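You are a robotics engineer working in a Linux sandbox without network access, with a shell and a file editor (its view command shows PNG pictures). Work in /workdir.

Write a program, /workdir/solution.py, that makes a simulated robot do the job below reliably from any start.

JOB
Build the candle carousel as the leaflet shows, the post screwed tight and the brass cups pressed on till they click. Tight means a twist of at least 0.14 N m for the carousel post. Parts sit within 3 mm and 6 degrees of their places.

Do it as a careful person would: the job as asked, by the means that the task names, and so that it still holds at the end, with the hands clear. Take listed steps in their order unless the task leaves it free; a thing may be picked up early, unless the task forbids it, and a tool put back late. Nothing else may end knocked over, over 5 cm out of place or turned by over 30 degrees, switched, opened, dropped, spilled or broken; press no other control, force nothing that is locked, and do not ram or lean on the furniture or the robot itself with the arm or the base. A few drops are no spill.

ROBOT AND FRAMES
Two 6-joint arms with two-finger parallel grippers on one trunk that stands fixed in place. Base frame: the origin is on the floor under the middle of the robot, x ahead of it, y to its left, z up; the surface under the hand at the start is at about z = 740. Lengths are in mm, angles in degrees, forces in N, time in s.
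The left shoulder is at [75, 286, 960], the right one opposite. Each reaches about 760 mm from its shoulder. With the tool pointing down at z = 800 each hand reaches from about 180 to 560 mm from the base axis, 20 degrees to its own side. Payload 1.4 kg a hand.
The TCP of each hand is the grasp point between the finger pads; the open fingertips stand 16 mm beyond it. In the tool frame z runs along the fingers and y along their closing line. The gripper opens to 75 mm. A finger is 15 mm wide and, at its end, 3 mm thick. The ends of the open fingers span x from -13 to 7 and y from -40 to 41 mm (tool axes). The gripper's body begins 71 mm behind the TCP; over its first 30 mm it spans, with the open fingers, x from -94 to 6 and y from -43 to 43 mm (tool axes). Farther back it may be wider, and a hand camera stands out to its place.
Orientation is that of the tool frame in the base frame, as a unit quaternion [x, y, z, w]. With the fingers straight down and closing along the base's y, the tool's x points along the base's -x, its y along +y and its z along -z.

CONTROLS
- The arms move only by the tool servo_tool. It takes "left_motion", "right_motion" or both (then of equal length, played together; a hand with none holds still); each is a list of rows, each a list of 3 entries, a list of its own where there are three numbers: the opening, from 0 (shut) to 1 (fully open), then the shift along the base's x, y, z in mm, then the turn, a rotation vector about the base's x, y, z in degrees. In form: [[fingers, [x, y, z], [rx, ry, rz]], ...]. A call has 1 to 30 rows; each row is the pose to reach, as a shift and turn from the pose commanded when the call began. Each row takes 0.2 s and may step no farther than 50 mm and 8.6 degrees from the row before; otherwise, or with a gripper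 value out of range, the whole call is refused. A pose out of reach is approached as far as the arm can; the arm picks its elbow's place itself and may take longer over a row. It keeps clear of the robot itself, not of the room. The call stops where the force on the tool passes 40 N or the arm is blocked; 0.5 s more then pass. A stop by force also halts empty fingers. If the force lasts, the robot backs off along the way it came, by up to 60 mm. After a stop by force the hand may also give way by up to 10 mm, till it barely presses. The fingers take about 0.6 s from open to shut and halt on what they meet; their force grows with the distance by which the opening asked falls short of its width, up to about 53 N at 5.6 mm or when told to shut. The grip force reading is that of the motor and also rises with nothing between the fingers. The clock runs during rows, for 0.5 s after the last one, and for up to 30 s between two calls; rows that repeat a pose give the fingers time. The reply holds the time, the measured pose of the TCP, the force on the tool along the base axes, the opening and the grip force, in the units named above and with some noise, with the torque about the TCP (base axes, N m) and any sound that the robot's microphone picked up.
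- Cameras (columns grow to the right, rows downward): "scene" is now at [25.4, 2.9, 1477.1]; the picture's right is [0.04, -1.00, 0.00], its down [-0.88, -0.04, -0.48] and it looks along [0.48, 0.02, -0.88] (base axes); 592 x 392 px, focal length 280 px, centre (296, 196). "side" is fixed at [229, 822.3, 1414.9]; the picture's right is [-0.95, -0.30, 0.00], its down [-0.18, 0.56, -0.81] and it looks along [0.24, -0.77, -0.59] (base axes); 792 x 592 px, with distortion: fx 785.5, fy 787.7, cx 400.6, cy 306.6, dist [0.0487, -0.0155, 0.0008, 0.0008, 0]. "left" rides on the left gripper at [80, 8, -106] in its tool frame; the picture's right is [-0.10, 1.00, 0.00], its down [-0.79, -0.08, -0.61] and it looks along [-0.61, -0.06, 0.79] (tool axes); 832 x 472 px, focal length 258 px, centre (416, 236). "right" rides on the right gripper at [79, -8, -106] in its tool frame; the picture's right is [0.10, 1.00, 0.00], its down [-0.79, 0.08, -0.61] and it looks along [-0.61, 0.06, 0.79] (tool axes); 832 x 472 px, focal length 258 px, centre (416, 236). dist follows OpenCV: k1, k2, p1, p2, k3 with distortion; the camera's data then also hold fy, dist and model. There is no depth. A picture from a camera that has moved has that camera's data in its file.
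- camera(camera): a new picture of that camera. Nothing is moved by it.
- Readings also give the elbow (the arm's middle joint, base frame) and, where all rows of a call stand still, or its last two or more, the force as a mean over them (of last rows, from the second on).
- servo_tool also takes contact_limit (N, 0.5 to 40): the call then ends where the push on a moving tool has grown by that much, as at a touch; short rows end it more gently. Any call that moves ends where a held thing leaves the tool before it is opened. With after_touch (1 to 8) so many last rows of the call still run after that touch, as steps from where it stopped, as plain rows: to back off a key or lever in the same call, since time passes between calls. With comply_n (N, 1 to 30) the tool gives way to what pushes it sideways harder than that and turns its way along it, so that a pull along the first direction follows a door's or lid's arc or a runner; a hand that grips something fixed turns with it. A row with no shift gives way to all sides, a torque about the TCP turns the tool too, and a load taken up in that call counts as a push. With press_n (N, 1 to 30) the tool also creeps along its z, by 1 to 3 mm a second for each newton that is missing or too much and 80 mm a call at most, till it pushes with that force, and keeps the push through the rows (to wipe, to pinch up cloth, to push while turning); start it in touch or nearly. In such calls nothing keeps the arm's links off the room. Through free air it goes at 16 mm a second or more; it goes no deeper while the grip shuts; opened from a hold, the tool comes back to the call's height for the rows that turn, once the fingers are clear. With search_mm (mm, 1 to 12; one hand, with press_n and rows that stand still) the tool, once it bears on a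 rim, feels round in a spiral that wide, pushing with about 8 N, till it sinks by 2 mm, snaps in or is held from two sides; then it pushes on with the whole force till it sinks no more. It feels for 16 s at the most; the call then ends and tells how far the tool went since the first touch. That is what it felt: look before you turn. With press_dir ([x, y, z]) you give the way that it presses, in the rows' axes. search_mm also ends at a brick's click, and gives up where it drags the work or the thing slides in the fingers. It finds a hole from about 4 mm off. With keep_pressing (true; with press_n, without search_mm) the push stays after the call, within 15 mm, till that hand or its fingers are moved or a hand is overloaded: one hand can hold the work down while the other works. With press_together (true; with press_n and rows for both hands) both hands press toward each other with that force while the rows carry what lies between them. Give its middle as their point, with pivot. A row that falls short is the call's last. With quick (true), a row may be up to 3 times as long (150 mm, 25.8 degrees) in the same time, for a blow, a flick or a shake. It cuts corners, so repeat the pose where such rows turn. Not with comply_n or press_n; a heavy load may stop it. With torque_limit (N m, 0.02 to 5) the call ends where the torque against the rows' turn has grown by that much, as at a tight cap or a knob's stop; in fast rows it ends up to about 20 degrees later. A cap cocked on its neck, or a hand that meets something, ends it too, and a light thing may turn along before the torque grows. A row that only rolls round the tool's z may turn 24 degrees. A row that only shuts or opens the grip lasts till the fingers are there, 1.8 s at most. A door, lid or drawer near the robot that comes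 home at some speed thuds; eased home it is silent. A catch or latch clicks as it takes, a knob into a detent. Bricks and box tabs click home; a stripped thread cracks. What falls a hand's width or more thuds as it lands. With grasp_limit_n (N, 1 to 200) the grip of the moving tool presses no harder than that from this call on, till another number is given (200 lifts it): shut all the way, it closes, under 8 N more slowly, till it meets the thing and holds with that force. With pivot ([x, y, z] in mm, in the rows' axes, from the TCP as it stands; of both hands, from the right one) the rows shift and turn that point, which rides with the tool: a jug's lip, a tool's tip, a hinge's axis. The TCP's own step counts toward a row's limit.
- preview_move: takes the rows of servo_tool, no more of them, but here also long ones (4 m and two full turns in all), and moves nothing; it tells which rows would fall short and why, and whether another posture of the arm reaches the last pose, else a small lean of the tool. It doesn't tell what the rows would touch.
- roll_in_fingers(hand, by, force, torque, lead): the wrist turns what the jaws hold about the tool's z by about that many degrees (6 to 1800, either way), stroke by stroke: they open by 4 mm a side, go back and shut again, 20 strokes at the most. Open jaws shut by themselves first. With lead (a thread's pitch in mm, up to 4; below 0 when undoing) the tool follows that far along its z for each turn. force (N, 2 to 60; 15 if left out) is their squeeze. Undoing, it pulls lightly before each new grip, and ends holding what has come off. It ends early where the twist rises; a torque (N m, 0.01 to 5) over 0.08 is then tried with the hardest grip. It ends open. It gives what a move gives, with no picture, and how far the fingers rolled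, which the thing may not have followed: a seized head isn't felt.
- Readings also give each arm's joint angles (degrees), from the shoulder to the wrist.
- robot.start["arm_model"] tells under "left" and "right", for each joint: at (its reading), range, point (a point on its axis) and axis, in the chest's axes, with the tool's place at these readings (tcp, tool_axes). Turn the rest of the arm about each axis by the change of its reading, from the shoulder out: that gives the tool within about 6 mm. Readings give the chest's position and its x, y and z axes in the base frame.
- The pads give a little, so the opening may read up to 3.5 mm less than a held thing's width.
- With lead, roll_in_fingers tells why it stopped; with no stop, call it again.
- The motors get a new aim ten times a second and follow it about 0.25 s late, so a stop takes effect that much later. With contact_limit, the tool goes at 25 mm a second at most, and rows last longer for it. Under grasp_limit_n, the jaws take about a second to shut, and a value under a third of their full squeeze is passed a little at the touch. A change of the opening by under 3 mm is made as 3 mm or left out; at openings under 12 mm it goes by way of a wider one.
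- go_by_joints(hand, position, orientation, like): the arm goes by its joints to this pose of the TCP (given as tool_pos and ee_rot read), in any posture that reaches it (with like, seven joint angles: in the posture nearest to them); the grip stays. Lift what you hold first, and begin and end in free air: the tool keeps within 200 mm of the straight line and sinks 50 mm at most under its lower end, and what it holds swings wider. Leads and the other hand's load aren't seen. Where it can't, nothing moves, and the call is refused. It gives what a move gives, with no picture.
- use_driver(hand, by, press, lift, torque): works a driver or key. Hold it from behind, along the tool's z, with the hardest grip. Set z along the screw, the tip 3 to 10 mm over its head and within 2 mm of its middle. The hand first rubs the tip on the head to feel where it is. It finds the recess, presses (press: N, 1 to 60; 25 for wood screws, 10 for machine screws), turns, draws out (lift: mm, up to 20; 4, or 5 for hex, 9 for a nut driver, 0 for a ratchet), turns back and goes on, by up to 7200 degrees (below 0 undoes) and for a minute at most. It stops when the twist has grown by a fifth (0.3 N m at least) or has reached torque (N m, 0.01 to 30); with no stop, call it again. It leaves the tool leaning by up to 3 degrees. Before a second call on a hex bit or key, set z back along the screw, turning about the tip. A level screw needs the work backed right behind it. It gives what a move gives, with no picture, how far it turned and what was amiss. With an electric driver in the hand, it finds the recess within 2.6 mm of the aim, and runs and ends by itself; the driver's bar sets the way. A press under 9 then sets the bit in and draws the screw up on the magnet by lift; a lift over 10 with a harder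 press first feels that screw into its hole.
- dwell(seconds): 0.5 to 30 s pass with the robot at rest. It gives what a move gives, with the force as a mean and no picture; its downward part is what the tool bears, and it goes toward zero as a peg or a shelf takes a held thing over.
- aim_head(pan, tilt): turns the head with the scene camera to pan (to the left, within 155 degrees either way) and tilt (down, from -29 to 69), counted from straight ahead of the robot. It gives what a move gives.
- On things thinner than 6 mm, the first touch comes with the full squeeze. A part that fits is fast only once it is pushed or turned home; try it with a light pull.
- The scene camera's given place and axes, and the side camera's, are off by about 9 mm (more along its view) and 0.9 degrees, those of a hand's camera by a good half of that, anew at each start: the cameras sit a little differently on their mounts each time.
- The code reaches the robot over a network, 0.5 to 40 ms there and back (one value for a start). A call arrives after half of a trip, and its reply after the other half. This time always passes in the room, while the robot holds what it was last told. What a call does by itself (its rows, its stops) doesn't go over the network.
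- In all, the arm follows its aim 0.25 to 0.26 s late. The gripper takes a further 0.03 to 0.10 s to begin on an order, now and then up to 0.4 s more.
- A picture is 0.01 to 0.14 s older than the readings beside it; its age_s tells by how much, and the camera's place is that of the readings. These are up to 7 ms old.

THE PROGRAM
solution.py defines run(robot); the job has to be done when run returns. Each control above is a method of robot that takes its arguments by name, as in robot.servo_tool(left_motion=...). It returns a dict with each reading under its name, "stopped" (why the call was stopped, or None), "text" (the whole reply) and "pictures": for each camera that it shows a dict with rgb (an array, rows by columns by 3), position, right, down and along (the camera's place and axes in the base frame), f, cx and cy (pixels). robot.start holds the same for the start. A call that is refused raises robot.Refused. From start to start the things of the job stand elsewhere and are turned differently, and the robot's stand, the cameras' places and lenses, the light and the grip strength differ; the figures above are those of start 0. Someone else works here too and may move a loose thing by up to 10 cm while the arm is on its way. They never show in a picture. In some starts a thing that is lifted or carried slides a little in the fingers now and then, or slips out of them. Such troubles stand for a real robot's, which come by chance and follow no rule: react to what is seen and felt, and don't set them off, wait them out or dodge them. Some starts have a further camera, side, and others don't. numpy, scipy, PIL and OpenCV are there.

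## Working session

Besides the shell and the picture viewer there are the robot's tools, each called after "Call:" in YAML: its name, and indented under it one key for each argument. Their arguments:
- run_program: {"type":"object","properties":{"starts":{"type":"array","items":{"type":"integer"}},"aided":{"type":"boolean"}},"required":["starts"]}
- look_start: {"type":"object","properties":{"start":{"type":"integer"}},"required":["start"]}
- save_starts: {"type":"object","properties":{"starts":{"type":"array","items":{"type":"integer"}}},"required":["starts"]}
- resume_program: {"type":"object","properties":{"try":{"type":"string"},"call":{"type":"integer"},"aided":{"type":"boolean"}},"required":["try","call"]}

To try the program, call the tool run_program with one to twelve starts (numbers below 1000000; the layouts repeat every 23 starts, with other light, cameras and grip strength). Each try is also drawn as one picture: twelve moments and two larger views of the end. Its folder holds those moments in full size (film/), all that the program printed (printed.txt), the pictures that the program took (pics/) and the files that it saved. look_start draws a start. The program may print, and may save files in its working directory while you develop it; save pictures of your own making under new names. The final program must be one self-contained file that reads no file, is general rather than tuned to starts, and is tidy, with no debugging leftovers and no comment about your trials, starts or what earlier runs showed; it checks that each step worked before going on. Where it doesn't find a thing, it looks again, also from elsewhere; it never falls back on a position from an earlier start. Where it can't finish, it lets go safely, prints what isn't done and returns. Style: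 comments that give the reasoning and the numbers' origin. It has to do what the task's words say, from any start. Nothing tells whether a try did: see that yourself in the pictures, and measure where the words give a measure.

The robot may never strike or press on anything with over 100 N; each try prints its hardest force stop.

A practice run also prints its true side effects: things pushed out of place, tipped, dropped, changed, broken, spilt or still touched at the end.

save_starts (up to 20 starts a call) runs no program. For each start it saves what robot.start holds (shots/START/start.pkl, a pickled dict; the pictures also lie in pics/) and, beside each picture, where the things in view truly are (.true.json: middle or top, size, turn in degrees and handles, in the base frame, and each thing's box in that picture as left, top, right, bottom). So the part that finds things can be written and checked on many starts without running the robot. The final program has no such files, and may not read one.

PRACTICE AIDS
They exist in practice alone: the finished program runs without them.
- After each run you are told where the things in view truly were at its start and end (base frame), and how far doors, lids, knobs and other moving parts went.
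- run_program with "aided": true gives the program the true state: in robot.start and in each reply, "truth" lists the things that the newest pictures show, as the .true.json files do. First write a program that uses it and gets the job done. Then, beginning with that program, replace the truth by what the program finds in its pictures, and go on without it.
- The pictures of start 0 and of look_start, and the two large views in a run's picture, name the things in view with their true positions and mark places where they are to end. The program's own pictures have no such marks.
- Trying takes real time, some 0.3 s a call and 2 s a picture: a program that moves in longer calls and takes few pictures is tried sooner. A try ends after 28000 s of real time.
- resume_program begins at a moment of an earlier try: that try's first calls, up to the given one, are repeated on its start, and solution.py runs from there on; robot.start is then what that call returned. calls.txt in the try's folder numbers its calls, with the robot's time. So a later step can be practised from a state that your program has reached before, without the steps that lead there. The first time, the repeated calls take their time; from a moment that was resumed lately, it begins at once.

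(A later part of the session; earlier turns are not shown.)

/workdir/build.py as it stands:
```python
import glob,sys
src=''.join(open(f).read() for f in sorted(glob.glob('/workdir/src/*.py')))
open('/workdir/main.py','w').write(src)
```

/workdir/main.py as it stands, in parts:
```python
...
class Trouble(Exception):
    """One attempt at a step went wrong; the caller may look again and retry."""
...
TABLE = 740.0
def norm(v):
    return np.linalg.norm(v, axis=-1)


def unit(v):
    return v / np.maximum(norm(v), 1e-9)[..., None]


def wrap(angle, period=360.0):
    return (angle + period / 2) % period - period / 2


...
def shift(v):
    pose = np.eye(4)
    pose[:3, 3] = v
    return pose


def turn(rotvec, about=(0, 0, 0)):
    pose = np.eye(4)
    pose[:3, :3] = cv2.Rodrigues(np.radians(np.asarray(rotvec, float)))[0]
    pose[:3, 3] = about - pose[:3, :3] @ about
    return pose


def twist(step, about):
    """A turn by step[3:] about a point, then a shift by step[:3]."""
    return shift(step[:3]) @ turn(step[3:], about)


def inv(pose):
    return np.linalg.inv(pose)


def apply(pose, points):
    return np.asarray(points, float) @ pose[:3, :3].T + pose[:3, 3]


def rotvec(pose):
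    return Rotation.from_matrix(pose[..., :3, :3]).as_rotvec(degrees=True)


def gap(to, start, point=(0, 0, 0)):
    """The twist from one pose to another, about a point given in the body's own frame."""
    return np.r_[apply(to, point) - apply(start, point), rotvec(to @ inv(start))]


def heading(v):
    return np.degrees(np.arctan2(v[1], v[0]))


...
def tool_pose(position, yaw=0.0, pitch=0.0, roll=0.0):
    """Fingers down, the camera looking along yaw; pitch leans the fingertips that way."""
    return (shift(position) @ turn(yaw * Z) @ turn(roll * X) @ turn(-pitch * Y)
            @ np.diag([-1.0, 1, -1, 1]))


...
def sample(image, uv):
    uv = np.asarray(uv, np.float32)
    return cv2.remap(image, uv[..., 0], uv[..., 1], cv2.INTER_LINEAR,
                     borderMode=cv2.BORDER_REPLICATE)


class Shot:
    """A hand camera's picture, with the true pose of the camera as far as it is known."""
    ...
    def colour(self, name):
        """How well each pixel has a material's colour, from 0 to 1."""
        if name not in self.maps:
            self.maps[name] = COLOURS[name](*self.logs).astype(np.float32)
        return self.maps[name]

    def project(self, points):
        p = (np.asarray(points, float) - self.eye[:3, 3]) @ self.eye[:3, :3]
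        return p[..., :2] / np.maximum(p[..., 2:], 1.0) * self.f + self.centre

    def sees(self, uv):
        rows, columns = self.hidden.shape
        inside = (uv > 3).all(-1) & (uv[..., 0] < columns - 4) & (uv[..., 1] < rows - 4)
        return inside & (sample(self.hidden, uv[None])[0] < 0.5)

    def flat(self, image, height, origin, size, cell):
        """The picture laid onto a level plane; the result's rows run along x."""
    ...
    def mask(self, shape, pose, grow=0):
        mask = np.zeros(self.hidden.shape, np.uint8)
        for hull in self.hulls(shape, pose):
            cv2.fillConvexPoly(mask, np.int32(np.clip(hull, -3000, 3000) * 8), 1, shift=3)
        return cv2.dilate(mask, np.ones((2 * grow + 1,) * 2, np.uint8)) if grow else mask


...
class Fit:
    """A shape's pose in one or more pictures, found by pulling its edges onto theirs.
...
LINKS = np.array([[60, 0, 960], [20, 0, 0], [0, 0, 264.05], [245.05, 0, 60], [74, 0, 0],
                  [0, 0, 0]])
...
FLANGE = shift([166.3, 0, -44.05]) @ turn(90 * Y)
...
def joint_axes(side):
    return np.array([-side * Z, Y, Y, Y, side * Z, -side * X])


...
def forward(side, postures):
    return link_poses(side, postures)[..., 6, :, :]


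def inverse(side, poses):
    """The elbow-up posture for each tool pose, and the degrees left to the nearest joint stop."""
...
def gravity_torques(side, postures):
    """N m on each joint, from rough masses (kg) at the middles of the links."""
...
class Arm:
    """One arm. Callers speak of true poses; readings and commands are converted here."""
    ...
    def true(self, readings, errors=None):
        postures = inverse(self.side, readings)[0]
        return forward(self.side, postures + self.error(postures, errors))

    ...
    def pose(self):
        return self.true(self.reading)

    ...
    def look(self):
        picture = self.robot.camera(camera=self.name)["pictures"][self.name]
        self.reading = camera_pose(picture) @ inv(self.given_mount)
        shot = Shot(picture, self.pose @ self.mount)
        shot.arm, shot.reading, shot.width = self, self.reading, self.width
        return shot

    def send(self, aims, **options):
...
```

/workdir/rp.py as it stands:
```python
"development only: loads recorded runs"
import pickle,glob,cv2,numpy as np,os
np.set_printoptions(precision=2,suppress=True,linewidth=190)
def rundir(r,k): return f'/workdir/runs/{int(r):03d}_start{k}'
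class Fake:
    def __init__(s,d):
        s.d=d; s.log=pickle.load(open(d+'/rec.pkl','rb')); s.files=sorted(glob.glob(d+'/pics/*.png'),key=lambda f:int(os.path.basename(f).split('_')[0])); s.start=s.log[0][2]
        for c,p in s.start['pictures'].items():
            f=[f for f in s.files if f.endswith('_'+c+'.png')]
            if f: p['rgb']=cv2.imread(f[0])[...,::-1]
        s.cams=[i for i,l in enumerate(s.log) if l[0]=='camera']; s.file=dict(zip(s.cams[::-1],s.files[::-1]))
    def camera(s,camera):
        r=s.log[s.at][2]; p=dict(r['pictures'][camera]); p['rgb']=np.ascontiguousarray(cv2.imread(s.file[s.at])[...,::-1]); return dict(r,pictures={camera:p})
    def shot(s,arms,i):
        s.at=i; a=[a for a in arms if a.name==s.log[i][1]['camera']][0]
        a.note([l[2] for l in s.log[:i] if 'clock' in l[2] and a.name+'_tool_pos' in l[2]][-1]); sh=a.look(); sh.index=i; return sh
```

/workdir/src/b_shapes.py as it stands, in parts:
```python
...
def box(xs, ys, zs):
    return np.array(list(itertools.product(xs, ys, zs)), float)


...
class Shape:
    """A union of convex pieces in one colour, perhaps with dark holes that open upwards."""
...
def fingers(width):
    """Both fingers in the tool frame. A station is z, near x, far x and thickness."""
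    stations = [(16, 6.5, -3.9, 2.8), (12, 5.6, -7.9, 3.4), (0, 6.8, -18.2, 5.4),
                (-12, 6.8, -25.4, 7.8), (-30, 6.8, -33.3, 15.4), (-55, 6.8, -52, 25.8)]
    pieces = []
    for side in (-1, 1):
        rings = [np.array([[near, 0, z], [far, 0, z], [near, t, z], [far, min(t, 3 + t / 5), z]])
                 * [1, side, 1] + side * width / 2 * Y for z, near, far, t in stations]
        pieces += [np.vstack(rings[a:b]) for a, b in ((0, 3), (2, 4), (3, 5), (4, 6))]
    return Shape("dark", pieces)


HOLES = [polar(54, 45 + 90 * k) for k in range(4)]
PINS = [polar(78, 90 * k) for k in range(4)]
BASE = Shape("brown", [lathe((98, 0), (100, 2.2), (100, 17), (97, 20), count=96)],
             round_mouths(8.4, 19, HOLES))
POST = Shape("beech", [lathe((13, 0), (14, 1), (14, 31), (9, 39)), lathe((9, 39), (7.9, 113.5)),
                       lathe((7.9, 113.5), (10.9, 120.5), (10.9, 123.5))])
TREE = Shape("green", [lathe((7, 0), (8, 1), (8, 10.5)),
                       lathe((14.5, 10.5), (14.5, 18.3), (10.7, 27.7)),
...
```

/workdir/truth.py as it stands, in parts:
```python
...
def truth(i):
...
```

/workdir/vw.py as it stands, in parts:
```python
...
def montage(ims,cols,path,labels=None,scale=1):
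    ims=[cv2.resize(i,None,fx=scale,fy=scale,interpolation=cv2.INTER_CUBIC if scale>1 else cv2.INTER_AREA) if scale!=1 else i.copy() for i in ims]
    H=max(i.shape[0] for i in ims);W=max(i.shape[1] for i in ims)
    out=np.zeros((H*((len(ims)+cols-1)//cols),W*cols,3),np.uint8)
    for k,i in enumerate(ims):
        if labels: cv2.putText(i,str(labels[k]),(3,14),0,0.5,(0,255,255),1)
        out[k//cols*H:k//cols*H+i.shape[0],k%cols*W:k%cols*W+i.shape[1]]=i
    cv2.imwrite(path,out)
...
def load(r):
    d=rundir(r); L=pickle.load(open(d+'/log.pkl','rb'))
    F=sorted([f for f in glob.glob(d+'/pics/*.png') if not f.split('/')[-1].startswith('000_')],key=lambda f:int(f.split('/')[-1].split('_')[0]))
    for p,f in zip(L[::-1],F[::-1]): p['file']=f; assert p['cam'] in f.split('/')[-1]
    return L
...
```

View /workdir/v/a.png

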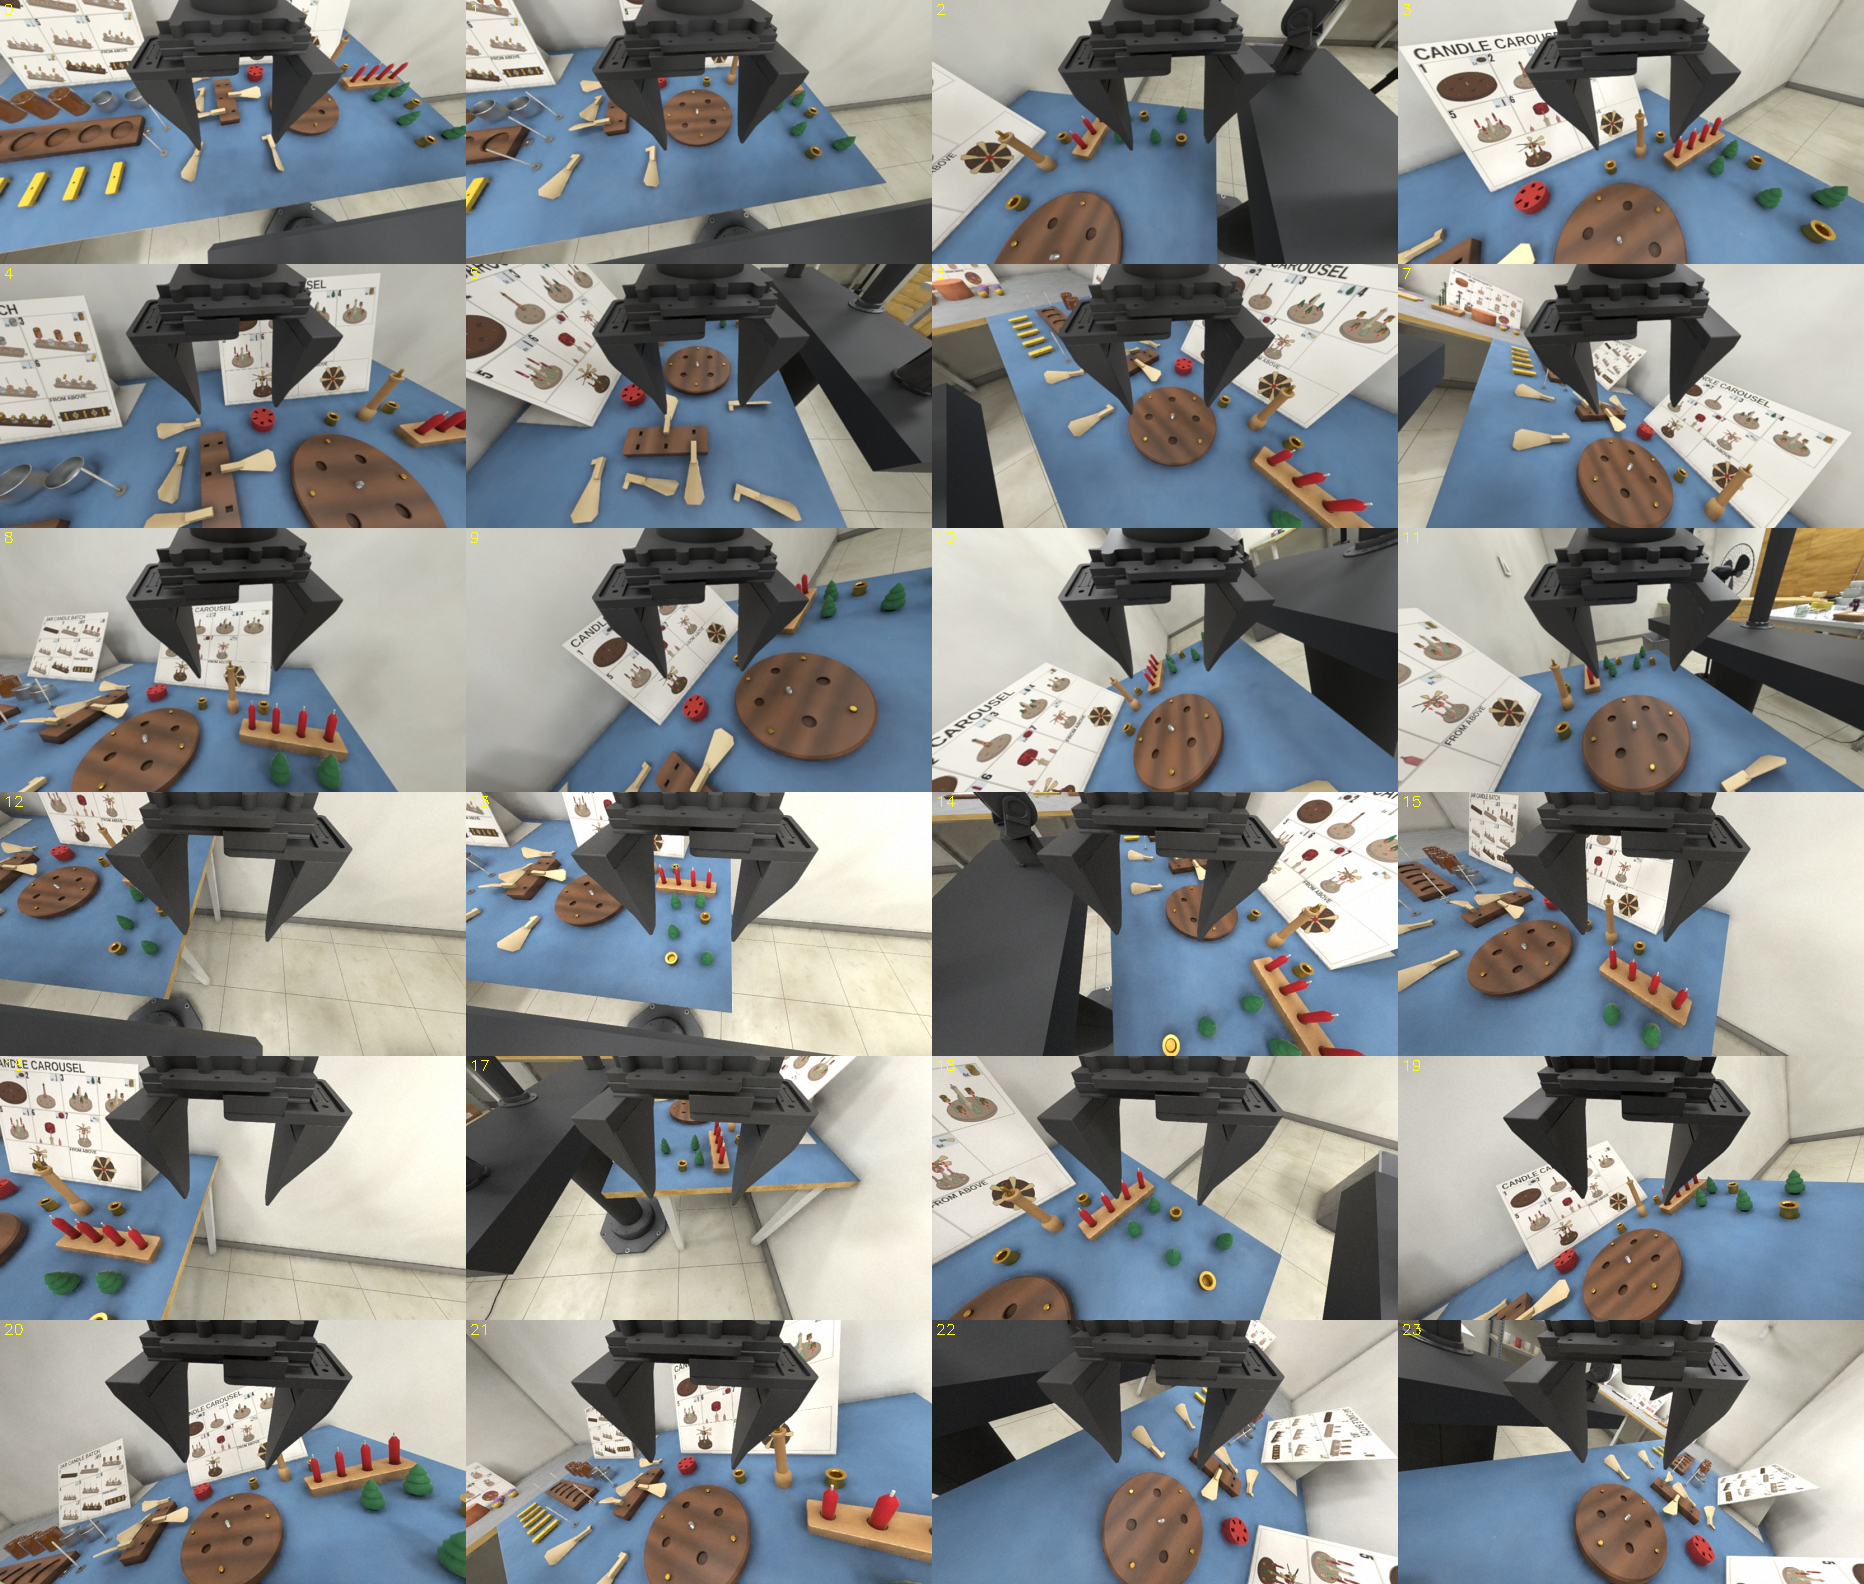

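```bash
cd /workdir; export OMP_NUM_THREADS=1; python - <<'E'
s=open('src/b_shapes.py').read()
s=s.replace('''    return Shape("dark", pieces)

''','''    return Shape("dark", pieces)


def gripper(width):
    """All of the hand that its own camera sees: fingers, their sliders and the body."""
    slider = width / 2 + 28
    return Shape("dark", fingers(width).pieces + [box((-70, 8), (-slider, slider), (-72, -55)),
                                                  box((-94, 10), (-50, 50), (-125, -62))])

''')
open('src/b_shapes.py','w').write(s)
s=open('src/d_arm.py').read()
s=s.replace('''        shot = Shot(picture, self.pose @ self.mount)
        shot.arm, shot.reading, shot.width = self, self.reading, self.width
        return shot
''','''        shot = Shot(picture, np.eye(4))
        shot.arm, shot.reading, shot.width = self, self.reading, self.width
        return self.place(shot)

    def place(self, shot):
        """Gives one of this arm's pictures its pose and its blind area, by the calibration."""
        shot.tool = self.true(shot.reading)
        shot.eye = shot.tool @ self.mount
        shot.hidden = shot.mask(gripper(shot.width), shot.tool, 2).astype(np.float32)
        return shot
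''')
open('src/d_arm.py','w').write(s)
s=open('src/c_vision.py').read()
s+='''

def best_turn(shots, shape, pose, period):
    """The pose turned about its own axis so that its holes lie on the darkest places."""
    points, outward = shape.mouths

    def darkness(turned):
        total = 0.0
        for shot in shots:
            inner, outer = (shot.project(apply(turned, points + k * outward)) for k in (-2.5, 3))
            contrast = np.diff(sample(shot.colour("shade"), np.array([outer, inner])), axis=0)[0]
            total += np.clip(contrast, -1, 1) @ (shot.sees(inner) & shot.sees(outer))
        return total

    return max((pose @ turn(a * Z) for a in np.arange(-period / 2, period / 2, 2)), key=darkness)
'''
open('src/c_vision.py','w').write(s)
E
cat > src/e_calibrate.py <<'E'


# ---------------------------------------------------------------------------------------------
# Calibration
# ---------------------------------------------------------------------------------------------

# The part of the table that the arms can reach, as a grid.
CORNER, CELL, GRID = np.array([120.0, -660.0]), 3.0, (230, 450)
RIM = Shape("brown", BASE.pieces)


def find_mount(arm, shots):
    """Where the camera truly sits on the hand, from how the open fingers show in it."""
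    views = [Shot({"rgb": s.raw, "f": s.f, "cx": s.centre[0] + 0.5, "cy": s.centre[1] + 0.5},
                  arm.given_mount) for s in shots]
    for view in views:
        view.hidden[int(view.centre[1] + 0.21 * view.f):] = 1  # the sliders begin here
    fit = Fit(views, fingers(shots[0].width), np.eye(4), [4, 4, 5, 0.35, 0.35, 0.35],
              (14, 10, 7, 5, 4, 3, 2))
    if fit.share < 0.4:
        raise Trouble(f"the {arm.name} camera does not show the fingers")
    arm.mount = inv(fit.pose) @ arm.given_mount


def spot_base(shots):
    """The base anywhere on the table: the one brown disc that is 200 mm wide."""
    seen = sum(s.flat(1 - s.hidden, TABLE + 15, CORNER, GRID, CELL) for s in shots)
    brown = sum(s.flat((s.colour("brown") - s.colour("table")) * (1 - s.hidden), TABLE + 15,
                       CORNER, GRID, CELL) for s in shots) / (seen + 0.01)
    radius = np.hypot(*np.mgrid[-40:41, -40:41]) * CELL
    disc = np.float32(radius < 95) - ((radius > 105) & (radius < 120))
    score = cv2.filter2D(brown, -1, disc, borderType=cv2.BORDER_CONSTANT)
    return shift([*(CORNER + CELL * np.array(np.unravel_index(score.argmax(), GRID))), TABLE])


def fit_base(shot, guess, spread, reaches):
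    """The base in one picture, whichever way it is turned; None if it isn't clearly there."""
    rim = Fit([shot], RIM, guess, spread, reaches)
    if rim.share < 0.3:
        return None
    fit = Fit([shot], BASE, best_turn([shot], BASE, rim.pose, 90), [10, 10, 10, 3, 3, 5],
              (4, 3, 2, 2))
    return fit if fit.share > 0.55 and fit.count > 110 else None


def calibrate(arms, shots):
    """Finds the joint errors that make all pictures agree on one base, lying on the table."""
    sightings = [(s, fit_base(s, spot_base([s]), [20, 20, 20, 3, 3, 0.1], (16, 11, 7, 5, 3)))
                 for s in shots]
    sightings = [(s, fit) for s, fit in sightings if fit]
    if not sightings:
        raise Trouble("the base is not in sight")
    middle = np.median([fit.pose[:2, 3] for _, fit in sightings], axis=0)
    turns = np.radians([4 * heading(fit.pose[:, 0]) for _, fit in sightings])
    base = shift([*middle, TABLE]) @ turn(np.angle(np.exp(1j * turns).sum(), deg=True) / 4 * Z)
    for _ in range(2):
        base = adjust_arms(arms, sightings, base)
        sightings = [(s, fit_base(s.arm.place(s), base, [5, 5, 5, 1, 1, 0.1], (6, 4, 3)))
                     for s in shots]
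        sightings = [(s, fit) for s, fit in sightings if fit]
    for arm in arms:
        if sum(s.arm is arm and norm(fit.pose[:3, 3] - base[:3, 3]) < 6
               for s, fit in sightings) < 4:
            raise Trouble(f"too few pictures of the {arm.name} hand agree on the base")
    return base


def adjust_arms(arms, sightings, base):
    """One least-squares round over both arms' errors and the base's place and turn."""
    groups = []
    for arm in arms:
        own = [(s, fit) for s, fit in sightings if s.arm is arm]
        if own:
            # The holes repeat every 90 degrees. Backlash adds about 0.6 mm and 0.15 degrees
            # to what a picture leaves open.
            seen = [inv(s.tool) @ fit.pose @ turn(90 * Z * round(
                heading((inv(fit.pose) @ base)[:, 0]) / 90)) for s, fit in own]
            scales = [np.linalg.cholesky(inv(inv(fit.information + 1e-3 * np.eye(6))
                                             + np.diag([0.6**2] * 3 + [0.15**2] * 3))).T
                      for _, fit in own]
            groups.append((arm, np.array([s.reading for s, _ in own]), np.array(seen),
                           np.array(scales)))

    def moved(x):
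        return twist([x[0], x[1], 0, 0, 0, x[2]], base[:3, 3]) @ base

    def misses(x):
        target, result = moved(x), []
        for (arm, readings, seen, scales), scaled in zip(groups, x[3:].reshape(-1, 12)):
            found = arm.true(readings, Arm.TYPICAL + scaled * Arm.DOUBT) @ seen
            miss = np.c_[(found - target)[:, :3] @ [*BASE.middle, 1], rotvec(found @ inv(target))]
            result += [np.einsum("nij,nj->ni", scales, miss).ravel(), scaled]
        return np.concatenate(result)

    x = least_squares(misses, np.zeros(3 + 12 * len(groups)), loss="soft_l1", max_nfev=30).x
    x = least_squares(misses, x, loss="cauchy", f_scale=2.5, max_nfev=20).x
    for (arm, *_), scaled in zip(groups, x[3:].reshape(-1, 12)):
        arm.errors = Arm.TYPICAL + scaled * Arm.DOUBT
    return moved(x)
E
python build.py; cat > t.py <<'E'
from main import *
import rp,vw,time,truth,pickle
for k in (0,3,4,8,12,19):
    t=time.time()
    r=rp.Fake(rp.rundir(6,k)); arms=[Arm(r,n) for n in ('left','right')]
    S=[r.shot(arms,i) for i in r.cams]
    for a in arms: find_mount(a,[s for s in S if s.arm is a][:4])
    for s in S: s.arm.place(s)
    b=calibrate(arms,S); tb=[t for t in truth.truth(k) if 'base' in t['name']][0]
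    F=[fit_base(s,b,[5,5,5,1,1,.1],(6,4,3)) for s in S]; E=np.array([gap(f.pose,b) for f in F if f])
    print(k,'%.1fs'%(time.time()-t),b[:2,3]-tb['centre'][:2],heading(b[:,0]),tb['yaw'],len(E),E.std(0),[f and round(float(f.share),2) for f in F])
    for a in arms: print('    ',a.errors,gap(a.mount,a.given_mount))
    pickle.dump((b,[(a.errors,a.mount) for a in arms]),open(f'v/cal_{k}.pkl','wb'))
vw.montage([np.uint8(s.raw[::-1,::-1,::-1]*(1-.5*s.hidden[::-1,::-1,None])+s.hidden[::-1,::-1,None]*[0,100,0]) for s in (S[3],S[15])],2,'v/a.png')
E
python t.py
```

```text
0 6.9s [-3.48  1.35] 0.2226679742234165 -90.0 21 [1.22 1.13 2.08 0.69 0.73 0.79] [0.98, 0.96, 0.78, 0.73, 0.91, None, 0.94, 0.94, 0.9, 0.96, 0.92, 0.91, 0.98, None, 0.97, 0.94, 0.9, None, 0.91, 0.81, 0.97, 0.66, 0.88, 0.98]
     [ 0.14 -1.2   1.09 -0.46  1.55  1.54  0.    0.05  0.09  0.32  0.98 -0.  ] [ 2.25  1.95 -7.18  0.43  0.8   0.24]
     [-0.13 -1.37  1.3  -0.97 -0.78 -3.1  -0.    0.06  0.06  0.71  0.66  0.  ] [ 1.7  -7.71 -6.81 -0.7  -0.    0.1 ]
3 5.7s [8.94 6.74] 1.4320723733714669 -90.0 20 [0.95 0.67 1.26 0.51 0.56 0.76] [0.9, 0.98, 0.78, 0.91, None, None, 0.96, 0.95, 0.94, 0.98, 0.93, 0.97, 0.99, 1.0, 0.93, 0.93, None, None, 0.9, 0.9, 0.96, 0.98, 0.94, 0.94]
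     [-1.01 -0.96  0.18 -1.57  0.31 -2.26 -0.    0.07  0.09  0.45  0.85  0.  ] [-4.89  1.17  4.59 -0.2  -0.19  0.2 ]
     [ 0.97 -0.67 -0.55 -3.24  0.   -2.87 -0.    0.06  0.07  0.5   0.8   0.  ] [ 1.91  1.18 -3.61 -0.24  0.46 -0.39]
4 6.3s [-10.85  16.44] 3.0328268811654886 -89.0 19 [1.19 1.58 1.2  0.54 0.59 0.39] [None, None, 0.71, 0.97, 0.89, None, 0.93, 0.92, 0.97, 0.75, 0.93, 0.92, 0.99, None, 0.99, 0.94, 0.93, None, 0.72, 0.96, 0.95, 0.94, 0.94, 0.94]
     [-1.67 -1.12  1.2   3.22  1.89 -3.1   0.    0.07  0.09  0.37  0.71  0.  ] [-3.97 -0.92  2.54  0.36  0.12  0.18]
     [ 2.14 -0.86 -0.33 -1.01  0.37 -0.02 -0.    0.08  0.11  0.51  0.67  0.  ] [-0.69  0.42  0.63 -0.34 -0.18  0.21]
8 6.9s [9.44 4.47] 0.3793484979366522 -90.0 21 [1.6  1.29 1.79 0.41 0.58 0.87] [0.85, None, 0.91, 0.85, None, None, 0.72, 0.95, 0.92, 0.91, 0.99, 0.88, 0.98, 0.98, 0.9, 0.97, 0.92, 0.97, 0.89, 0.95, 0.87, 0.84, 0.91, 0.98]
     [-0.8  -0.91  0.2  -1.96 -0.95 -3.13  0.    0.06  0.07  0.26  0.56  0.  ] [-3.82  2.52  4.09  0.17  0.12 -0.03]
     [ 0.71 -1.75  0.33 -2.92  1.29  3.68  0.    0.1   0.07  0.61  1.07 -0.  ] [ 1.03 -1.71  9.02 -0.31 -0.05 -0.07]
12 6.7s [ 1.46 -1.06] -0.14779136131126652 -90.0 20 [1.29 1.32 1.26 0.62 0.57 1.2 ] [None, 1.0, 0.78, 0.92, 0.64, 0.98, 0.85, 0.94, 0.97, 0.7, 0.95, 0.92, 0.93, 0.99, 0.97, 0.95, None, None, None, 0.95, 0.97, 0.92, 0.91, 0.97]
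     [ 1.05 -1.84  1.01 -1.52  1.73 -1.76 -0.    0.07  0.06  0.51 -0.13  0.  ] [ 3.24  6.2  -2.43  0.08  0.34  0.54]
     [-0.09  0.16 -0.9  -0.03  0.98 -0.57  0.    0.04  0.08  0.53  1.21  0.  ] [-2.18 -5.81  6.79 -0.05  0.41 -0.05]
19 8.9s [-3.46 -0.84] 0.7883694909287153 91.0 16 [1.37 1.15 2.08 0.5  0.47 0.51] [0.86, 0.91, 0.85, None, None, None, None, 0.82, 0.86, 0.92, 0.85, 0.87, 0.79, 0.93, 0.92, None, None, None, None, 0.82, 0.7, 0.83, 0.91, 0.82]
     [ 0.39 -0.83  0.11 -0.32  0.73  2.22  0.    0.08  0.11  0.6   0.81 -0.  ] [-10.8    4.59   3.1   -0.35  -0.25   0.23]
     [-1.52 -2.73  1.79 -0.97 -2.28  2.3   0.    0.21  0.15  0.91  0.99  0.  ] [-4.38  0.15  8.04 -0.04  0.44 -0.15]
```

View /workdir/v/a.png

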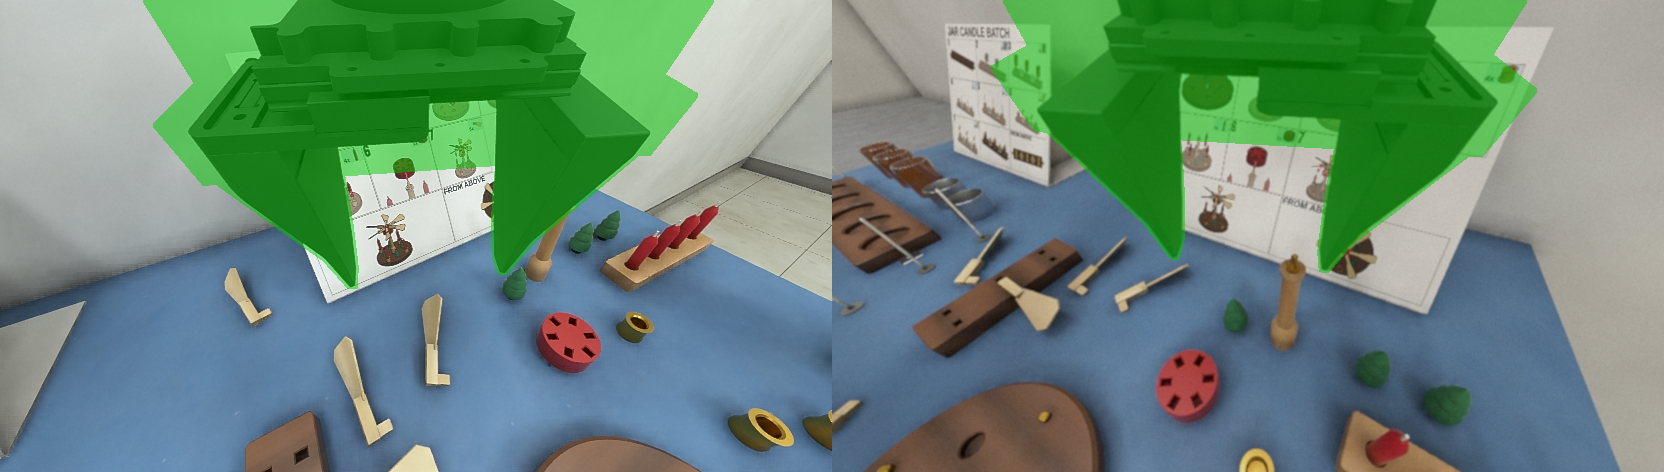

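```bash
cd /workdir; export OMP_NUM_THREADS=1; cat > t.py <<'E'
from main import *
import rp,vw,time,truth,pickle
D=[]
for k in (0,3,4,8,12,19):
    r=rp.Fake(rp.rundir(6,k)); arms=[Arm(r,n) for n in ('left','right')]; b,C=pickle.load(open(f'v/cal_{k}.pkl','rb'))
    for a,c in zip(arms,C): a.errors,a.mount=c
    S=[r.shot(arms,i) for i in r.cams]; tb=[t for t in truth.truth(k) if 'base' in t['name']][0]
    T=shift([*tb['centre'][:2],740])@turn(wrap(tb['yaw'],90)*Z)
    for a in arms:
        F=[(s,fit_base(s,b,[5,5,5,1,1,.1],(6,4,3))) for s in S if s.arm is a]; Q=inverse(a.side,np.array([s.reading for s,f in F]))[0]; Dq=np.sign(np.diff(Q,axis=0,prepend=Q[:1])); ok=[f is not None for s,f in F]; F=[(s,f) for s,f in F if f]
        D.append((k,a.side,T,Q[ok],Dq[ok],np.array([inv(s.tool)@f.pose@turn(90*Z*round(heading((inv(f.pose)@b)[:,0])/90)) for s,f in F]),[f.information for s,f in F]))
pickle.dump(D,open('v/sight.pkl','wb'))
E
python t.py; cat > t2.py <<'E'
from main import *
import rp,pickle
D=pickle.load(open('v/sight.pkl','rb'))
for k,side,T,Q,Dq,seen,I in D:
    Ls=np.array([np.linalg.cholesky(inv(inv(i+1e-3*np.eye(6))+np.diag([.6**2]*3+[.15**2]*3))).T for i in I]); G=gravity_torques(side,Q)
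    def res(x,sb,sm):
        e=Arm.TYPICAL+x[:12]*Arm.DOUBT; f=forward(side,Q+e[:6]+e[6:]*G)@twist(x[15:21]*sm,np.array([80,0,-106]))@seen; t=twist([x[12]*sb,x[13]*sb,0,0,0,x[14]*sb/3],T[:3,3])@T
        m=np.c_[(f-t)[:,:3]@[0,0,10,1],rotvec(f@inv(t))]; return np.r_[np.einsum('nij,nj->ni',Ls,m).ravel(),x]
    o=[]
    for sb,sm in ((.3,0),(20,0),(.3,np.array([1,1,1,.5,.5,.5]))):
        S=least_squares(res,np.zeros(21),args=(sb,sm),loss='soft_l1'); o.append('%.0f'%S.cost)
        if sb>1: c=inv(S.jac.T@S.jac); u=unit(T[:2,3]-[60,300*side]); o.append('rad %.1f+-%.1f'%(S.x[12:14]@u*sb,sb*np.sqrt(u@c[12:14,12:14]@u)))
        elif np.any(sm): o.append(S.x[15:21]*sm)
        else: o.append((Arm.TYPICAL+S.x[:12]*Arm.DOUBT)[[0,1,2,3,4,5,7,8,9,10]])
    print(k,side,len(Q),*o)
E
python t2.py
```

```text
0 1 11 99 [-0.01 -0.02 -0.27 -0.05  1.47  1.46  0.01  0.11  0.47  0.61] 93 rad -2.8+-0.9 95 [ 1.14  0.2   0.43  0.15 -0.31 -0.16]
0 -1 10 61 [-0.51 -0.83  0.71 -0.84 -0.83 -3.08  0.05  0.07  0.76  0.51] 59 rad -1.2+-0.9 49 [ 1.74 -0.13  0.15  0.05 -0.55 -0.01]
3 1 10 52 [ 0.35 -1.35  0.52 -1.6   0.35 -2.28  0.08  0.08  0.47  0.97] 52 rad 1.1+-1.1 48 [ 1.73 -0.28  0.37 -0.16 -0.29  0.23]
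3 -1 10 89 [ 0.14 -1.88  0.5  -3.41  0.03 -2.69  0.12  0.06  0.43  0.76] 49 rad 10.6+-1.2 78 [ 3.13 -0.27 -0.32  0.09 -0.55  0.07]
4 1 9 129 [ 0.1   1.8  -1.64  3.97  2.01 -3.29 -0.03  0.08  0.55 -0.25] 81 rad -17.8+-1.8 125 [ 1.74  0.17  2.82 -0.09 -0.16 -0.01]
4 -1 10 57 [ 0.12 -1.72  0.53 -1.25  0.41  0.06  0.12  0.1   0.53  0.83] 53 rad 3.0+-0.8 52 [ 0.22 -0.57  0.33 -0.13 -0.22  0.31]
8 1 9 81 [ 0.06 -2.04  0.78 -1.98 -1.04 -2.88  0.12  0.07  0.35  0.87] 68 rad 5.7+-1.3 75 [ 1.12  0.69  0.43  0.05 -0.35 -0.26]
8 -1 12 86 [ 0.31 -2.65  1.18 -3.15  1.33  3.73  0.14  0.05  0.62  1.3 ] 52 rad 10.5+-0.7 79 [ 0.78  0.2  -2.18  0.1  -0.25 -0.03]
12 1 11 89 [ 0.95 -2.28  1.37 -1.52  1.67 -1.76  0.09  0.05  0.54  0.13] 86 rad 1.7+-1.1 76 [ 1.39  0.12 -0.3   0.1  -0.41 -0.01]
12 -1 9 36 [ 0.07  0.16 -0.89  0.01  0.97 -0.58  0.04  0.07  0.53  1.25] 35 rad -0.5+-1.0 31 [ 1.47 -0.5  -0.9  -0.06 -0.32  0.24]
19 1 8 34 [-0.08 -0.41 -0.17 -0.33  0.71  2.14  0.06  0.11  0.55  0.68] 31 rad -0.9+-0.7 33 [ 0.   -0.06  0.01  0.09 -0.02 -0.03]
19 -1 8 80 [-1.96 -1.12  0.49 -0.35 -2.49  2.41  0.14  0.14  0.76  0.72] 70 rad 0.4+-1.3 78 [-0.12  0.32 -0.28 -0.02  0.14 -0.1 ]
```

```bash
cd /workdir; export OMP_NUM_THREADS=1; cat > t2.py <<'E'
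from main import *
import main,rp,pickle
D=pickle.load(open('v/sight.pkl','rb'))
def fk2(side,Q,geo):
    ang=Q-[0,0,90,0,90,0]; pose=shift(300*side*Y)
    for k,ax in enumerate(joint_axes(side)):
        st=np.broadcast_to(np.eye(4),(len(Q),4,4)).copy(); st[:,:3,:3]=Rotation.from_rotvec(ang[:,k,None]*ax,degrees=True).as_matrix(); pose=pose@shift(LINKS[k])@twist(geo[k],np.zeros(3))@st
    return pose@FLANGE
sig=np.r_[Arm.DOUBT,[.02]*6,[.2]*6,[5,5,3,.5,.5,.01],np.tile([1,1,1,.2,.2,.2],5),[1,1,1,.5,.5,.5],[.3]*6]
groups=dict(gain=range(12,18),dir=range(18,24),foot=range(24,30),geo=range(30,60),cam=range(60,66),play=range(66,72))
tests=[(),('gain',),('dir',),('foot',),('geo',),('cam',),('play',),('dir','cam'),('gain','dir'),('gain','dir','cam'),('foot','dir','cam')]
print(tests); tot=[]; XS={}
for k,side,T,Q,Dq,seen,I in D:
    Ls=np.array([np.linalg.cholesky(inv(inv(i+1e-3*np.eye(6))+np.diag([.6**2]*3+[.15**2]*3))).T for i in I]); G=gravity_torques(side,Q)
    def res(y,idx):
        x=np.zeros(72); x[idx]=y[3:]*sig[idx]; e=Arm.TYPICAL+x[:12]
        f=fk2(side,Q+e[:6]+e[6:]*G+x[12:18]*(Q-Q.mean(0))+x[18:24]*Dq+x[66:72]*np.tanh(G/.05),x[24:60].reshape(6,6))@twist(x[60:66],np.array([80,0,-106]))@seen; t=twist([y[0]*.3,y[1]*.3,0,0,0,y[2]*.3],T[:3,3])@T
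        m=np.c_[(f-t)[:,:3]@[0,0,10,1],rotvec(f@inv(t))]; return np.r_[np.einsum('nij,nj->ni',Ls,m).ravel(),y]
    o=[]
    for t in tests:
        idx=list(range(12))+[i for g in t for i in groups[g]]; S=least_squares(res,np.zeros(3+len(idx)),args=(idx,),loss='soft_l1',f_scale=2); o.append(S.cost); XS.setdefault(t,[]).append((S.x[3:]*sig[idx])[12:])
    print(k,side,np.round(o)); tot.append(o)
print(np.sum(tot,0)); np.set_printoptions(precision=3); print(np.array(XS[('gain','dir','cam')]))
E
python t2.py
```

```text
[(), ('gain',), ('dir',), ('foot',), ('geo',), ('cam',), ('play',), ('dir', 'cam'), ('gain', 'dir'), ('gain', 'dir', 'cam'), ('foot', 'dir', 'cam')]
0 1 [150. 147. 132.  98. 132. 143. 144. 124. 130. 122.  74.]
0 -1 [89. 81. 81. 60. 66. 67. 85. 63. 74. 58. 38.]
3 1 [76. 73. 75. 47. 63. 68. 71. 67. 71. 63. 42.]
3 -1 [137.  91. 131.  42. 123. 113. 129. 107.  84.  60.  31.]
4 1 [215. 147. 185.  67. 195. 206. 208. 180. 132. 128.  55.]
4 -1 [80. 71. 77. 40. 68. 73. 78. 70. 64. 59. 29.]
8 1 [123. 104. 118.  66. 103. 112. 116. 103.  96.  86.  47.]
8 -1 [133.  92. 128.  40. 123. 123. 129. 119.  82.  73.  33.]
12 1 [139. 132. 128. 114. 135. 120. 136. 115. 121. 111. 100.]
12 -1 [49. 47. 42. 21. 36. 40. 40. 32. 35. 28. 12.]
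19 1 [47. 47. 46. 29. 43. 46. 45. 45. 45. 44. 28.]
19 -1 [113. 109. 111.  35.  99. 112. 103. 110. 106. 103.  28.]
[1351.   1140.28 1254.98  660.75 1185.2  1222.73 1284.78 1134.99 1041.45  933.14  518.66]
[[ 0.    -0.003  0.003 -0.001 -0.008  0.002  0.012 -0.22  -0.253 -0.242  0.097 -0.152  1.392 -0.102  1.257  0.061 -0.416  0.002]
 [-0.001  0.    -0.002 -0.015 -0.001 -0.003 -0.004 -0.11  -0.038 -0.053  0.031  0.055  2.12  -0.051  0.677  0.054 -0.551 -0.074]
 [ 0.003 -0.001 -0.004 -0.005 -0.008 -0.001 -0.051  0.061  0.055 -0.064  0.043  0.059  1.632 -0.224  0.875 -0.166 -0.346  0.204]
 [ 0.024  0.025  0.002 -0.003 -0.001  0.004 -0.109  0.104  0.063 -0.086  0.007  0.047  3.182 -0.447 -0.423 -0.061 -0.584  0.133]
 [-0.034 -0.03   0.01   0.023 -0.003 -0.006 -0.027  0.056 -0.133 -0.002  0.194 -0.044 -0.096  0.199 -0.449 -0.157 -0.117 -0.002]
 [ 0.009  0.008  0.001 -0.008 -0.009 -0.001 -0.092 -0.051 -0.117 -0.059  0.091 -0.054 -0.019 -0.358  0.998 -0.071 -0.182  0.174]
 [ 0.012  0.005 -0.004  0.    -0.005 -0.002 -0.095 -0.038 -0.004 -0.062 -0.044 -0.17   1.201  0.796  0.762  0.131 -0.409 -0.299]
 [ 0.022  0.017 -0.012 -0.021 -0.002  0.005 -0.099  0.095 -0.009 -0.056 -0.029 -0.213  1.194  0.197 -1.355  0.064 -0.291  0.007]
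 [ 0.005  0.005 -0.003  0.001  0.007  0.002  0.032  0.145  0.096 -0.038 -0.085 -0.202  0.949  0.167 -0.082  0.146 -0.364 -0.019]
 [ 0.003  0.004  0.004 -0.004 -0.01  -0.001 -0.121 -0.095 -0.177 -0.054  0.031  0.108  1.129 -0.408 -1.232 -0.106 -0.307  0.185]
 [ 0.001  0.002  0.001  0.002 -0.003  0.003 -0.031 -0.036 -0.049 -0.015  0.017 -0.125 -0.051 -0.033  0.078  0.105 -0.059 -0.059]
 [ 0.009  0.017  0.005 -0.003  0.001 -0.005 -0.16  -0.151 -0.129 -0.023 -0.082  0.094  0.087  0.415 -0.157  0.077  0.23  -0.137]]
```

```bash
cd /workdir; export OMP_NUM_THREADS=1; sed -i "s/^tests=.*/tests=[('foot',),('foot','cam'),('foot','dir'),('foot','dir','cam'),('foot','dir','cam','gain'),('foot','dir','cam','geo'),('foot','dir','cam','play')]/; s/XS\[('gain','dir','cam')\]/XS[('foot','dir','cam')]/; s/\[5,5,3,.5,.5,.01\]/[8,8,5,1,1,.01]/; s/\[(\]S.x\[3:\]\*sig\[idx\])\[12:\]/X/" t2.py; sed -i "s/append((S.x\[3:\]\*sig\[idx\])\[12:\])/append(np.delete((S.x[3:]*sig[idx])[7:],[4,10]))/; s/precision=3/precision=2/" t2.py; python t2.py
```

```text
[('foot',), ('foot', 'cam'), ('foot', 'dir'), ('foot', 'dir', 'cam'), ('foot', 'dir', 'cam', 'gain'), ('foot', 'dir', 'cam', 'geo'), ('foot', 'dir', 'cam', 'play')]
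0 1 [97. 92. 76. 72. 69. 69. 66.]
0 -1 [59. 45. 41. 36. 33. 30. 34.]
3 1 [46. 43. 45. 41. 41. 40. 41.]
3 -1 [38. 32. 34. 28. 21. 23. 26.]
4 1 [61. 52. 54. 49. 45. 45. 46.]
4 -1 [39. 32. 33. 28. 26. 26. 27.]
8 1 [64. 56. 56. 45. 43. 42. 45.]
8 -1 [37. 32. 32. 30. 26. 24. 30.]
12 1 [111. 102. 104.  98.  96.  93.  96.]
12 -1 [20. 14. 16. 11.  8.  9.  8.]
19 1 [28. 27. 27. 27. 26. 25. 27.]
19 -1 [32. 28. 30. 24. 22. 22. 21.]
[630.86 556.34 547.78 488.24 454.14 448.19 466.6 ]
[[ -0.01   0.03  -0.06   0.49   0.39   1.46  -2.92   0.06  -1.36   0.06  -0.27  -0.23  -0.19   0.01  -0.09  -0.07  -0.32   0.58  -0.07  -0.13   0.11]
 [  0.03   0.01   0.28   0.16  -0.46  -2.61   5.03  -0.14  -1.04  -0.03  -0.16   0.02   0.02  -0.05  -0.05   1.06   0.03   0.95   0.14  -0.2   -0.11]
 [  0.02   0.02  -0.03   0.29  -2.66   2.1   -2.08  -0.01  -0.98   0.02  -0.     0.05  -0.02  -0.03  -0.03   0.26  -0.22   0.62  -0.2    0.02   0.19]
 [ -0.    -0.03  -0.14   0.53 -17.05   1.44  -0.28  -0.26  -0.88  -0.03  -0.     0.04   0.04   0.1    0.02   1.06  -0.3   -0.27   0.04  -0.25   0.07]
 [  0.06   0.04   0.42   0.58  16.97  -1.86  -9.47   0.06  -1.82  -0.    -0.05   0.05   0.07   0.03   0.04   1.34  -0.06   0.46  -0.17  -0.15   0.13]
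 [  0.04   0.02  -0.2    0.06  -6.05  -1.95   0.85  -0.27  -0.98  -0.01   0.01   0.11  -0.04  -0.03  -0.09  -1.17  -0.35   0.62  -0.03   0.12   0.19]
 [  0.03   0.    -0.17  -0.07  -8.41   3.27  -3.91   0.06  -1.17   0.01   0.04   0.12  -0.02  -0.14  -0.25  -0.56   0.72   0.68  -0.02  -0.07  -0.27]
 [  0.02   0.    -0.01   0.45 -14.33  -2.54  -2.4   -0.03  -1.08  -0.03   0.08   0.09  -0.01  -0.03   0.02  -0.41   0.3   -0.95   0.06  -0.05  -0.04]
 [  0.01   0.     0.02   0.01  -5.37  -0.17  -1.75  -0.37  -1.49   0.05   0.13   0.14   0.02  -0.08  -0.1   -0.12   0.21   0.98   0.19  -0.09  -0.04]
 [  0.     0.01   0.11   0.41  -2.86   0.42   1.68   0.14  -0.86  -0.04  -0.11  -0.12  -0.06  -0.05   0.     0.41  -0.35  -1.06   0.07  -0.04   0.17]
 [  0.     0.01   0.05   0.05   0.12   1.    -1.31   0.16  -0.82  -0.03  -0.02  -0.01  -0.01  -0.01  -0.08   0.21   0.08  -0.55   0.08  -0.03  -0.13]
 [  0.02  -0.     0.1   -0.05   1.25  -6.58  -2.84  -0.27  -1.85  -0.09   0.     0.04   0.04  -0.06  -0.25  -0.54   0.08  -0.41   0.15   0.26   0.05]]
```

```bash
cd /workdir; export OMP_NUM_THREADS=1; python - <<'E'
s=open('t2.py').read()
s=s.replace("tests=[('foot',),('foot','cam'),('foot','dir'),('foot','dir','cam'),('foot','dir','cam','gain'),('foot','dir','cam','geo'),('foot','dir','cam','play')]","tests=[('foot','dir','cam')]").replace('[8,8,5,1,1,.01]','[15,15,8,1.5,1.5,.01]')
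s=s.replace("    print(k,side,np.round(o)); tot.append(o)","""    x=np.zeros(72); x[idx]=S.x[3:]*sig[idx]; e=Arm.TYPICAL+x[:12]; P=np.array([tool_pose([a,b*side,800]) for a,b in ((400,150),(400,0),(400,300),(300,150),(480,150))]); q=inverse(side,P)[0]
    f=fk2(side,q+e[:6]+e[6:]*gravity_torques(side,q),x[24:60].reshape(6,6)); print(k,side,np.round(o),np.round((f-P)[:,:3,3]).ravel().astype(int),e[:6],x[24:29]); tot.append(o)""")
s=s[:s.index('print(np.sum(tot')]
open('t3.py','w').write(s)
E
python t3.py
```

```text
[('foot', 'dir', 'cam')]
0 1 [71.] [ 2  3 -1  2  4 -3  1  2  0  3  4 -2  1  3 -1] [ 0.4   0.86 -0.65  0.52  1.37  1.68] [ 0.48  1.59 -3.38  0.04 -1.38]
0 -1 [36.] [-1 -4  0 -1 -6 -4 -1 -3  1 -1 -5  1 -1 -4 -2] [-0.12  0.88  0.46 -1.26 -1.05 -2.79] [-0.52 -2.75  5.65 -0.14 -1.05]
3 1 [41.] [ 3  0  0  1 -1 -2  5  1  0  3  0  0  2  0  0] [ 0.45  0.11 -0.59 -0.97  0.1  -1.94] [-2.7   2.11 -2.35 -0.02 -0.99]
3 -1 [27.] [ 0  2 -1 -2  5 -3  0 -3  0 -1  4 -1 -1  0 -1] [-0.47  0.66 -0.67 -3.11 -0.27 -2.81] [-17.45   1.78  -0.32  -0.26  -0.9 ]
4 1 [46.] [ 4  9 -1  6 15 -5  3  2  0  7 11 -2  2  8 -2] [ 0.47  0.45 -1.23  5.26  1.48 -2.73] [ 17.37  -1.59 -10.69   0.05  -1.84]
4 -1 [27.] [-1 -2  0 -2 -1 -4  0 -3  1  0 -1  0 -2 -2 -1] [ 0.09  0.27 -0.47 -1.13  0.21 -0.14] [-6.27 -1.83  1.02 -0.27 -0.99]
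8 1 [44.] [ 2 -1 -1 -2 -2 -2  4  2  0  2 -3 -1  0  0 -1] [ 0.03  0.65 -1.71 -0.74 -1.26 -2.96] [-8.59  3.09 -4.75  0.05 -1.19]
8 -1 [29.] [ 0  3 -2 -3  6 -4  0 -1 -1  0  4 -2 -1  3 -2] [ 0.3   0.41 -0.72 -2.56  1.15  3.74] [-14.5   -2.45  -2.7   -0.02  -1.11]
12 1 [97.] [ 0  0  1 -1  0  0  0  1  1  0  1  0 -1  0  1] [ 0.59  0.59 -0.09 -1.02  1.49 -1.91] [-5.58 -0.2  -2.   -0.38 -1.55]
12 -1 [10.] [ 0 -2 -2  0 -1 -5 -1 -2 -1  1 -2 -1  0 -2 -3] [ 0.12  1.08 -0.19 -0.98  1.   -0.56] [-3.16  0.54  2.07  0.14 -0.87]
19 1 [27.] [ 1  0 -2  1  1 -4  1  0 -1  2  1 -2  1  0 -2] [ 0.27  0.32 -0.24 -0.08  0.59  2.19] [ 0.1   1.03 -1.84  0.15 -0.83]
19 -1 [23.] [ 1 -4  0  2 -7 -3  1 -1  1  0 -3 -1  1 -5  0] [-0.86  0.52  0.39 -0.18 -3.14  2.68] [ 1.48 -6.76 -3.64 -0.25 -1.87]
```

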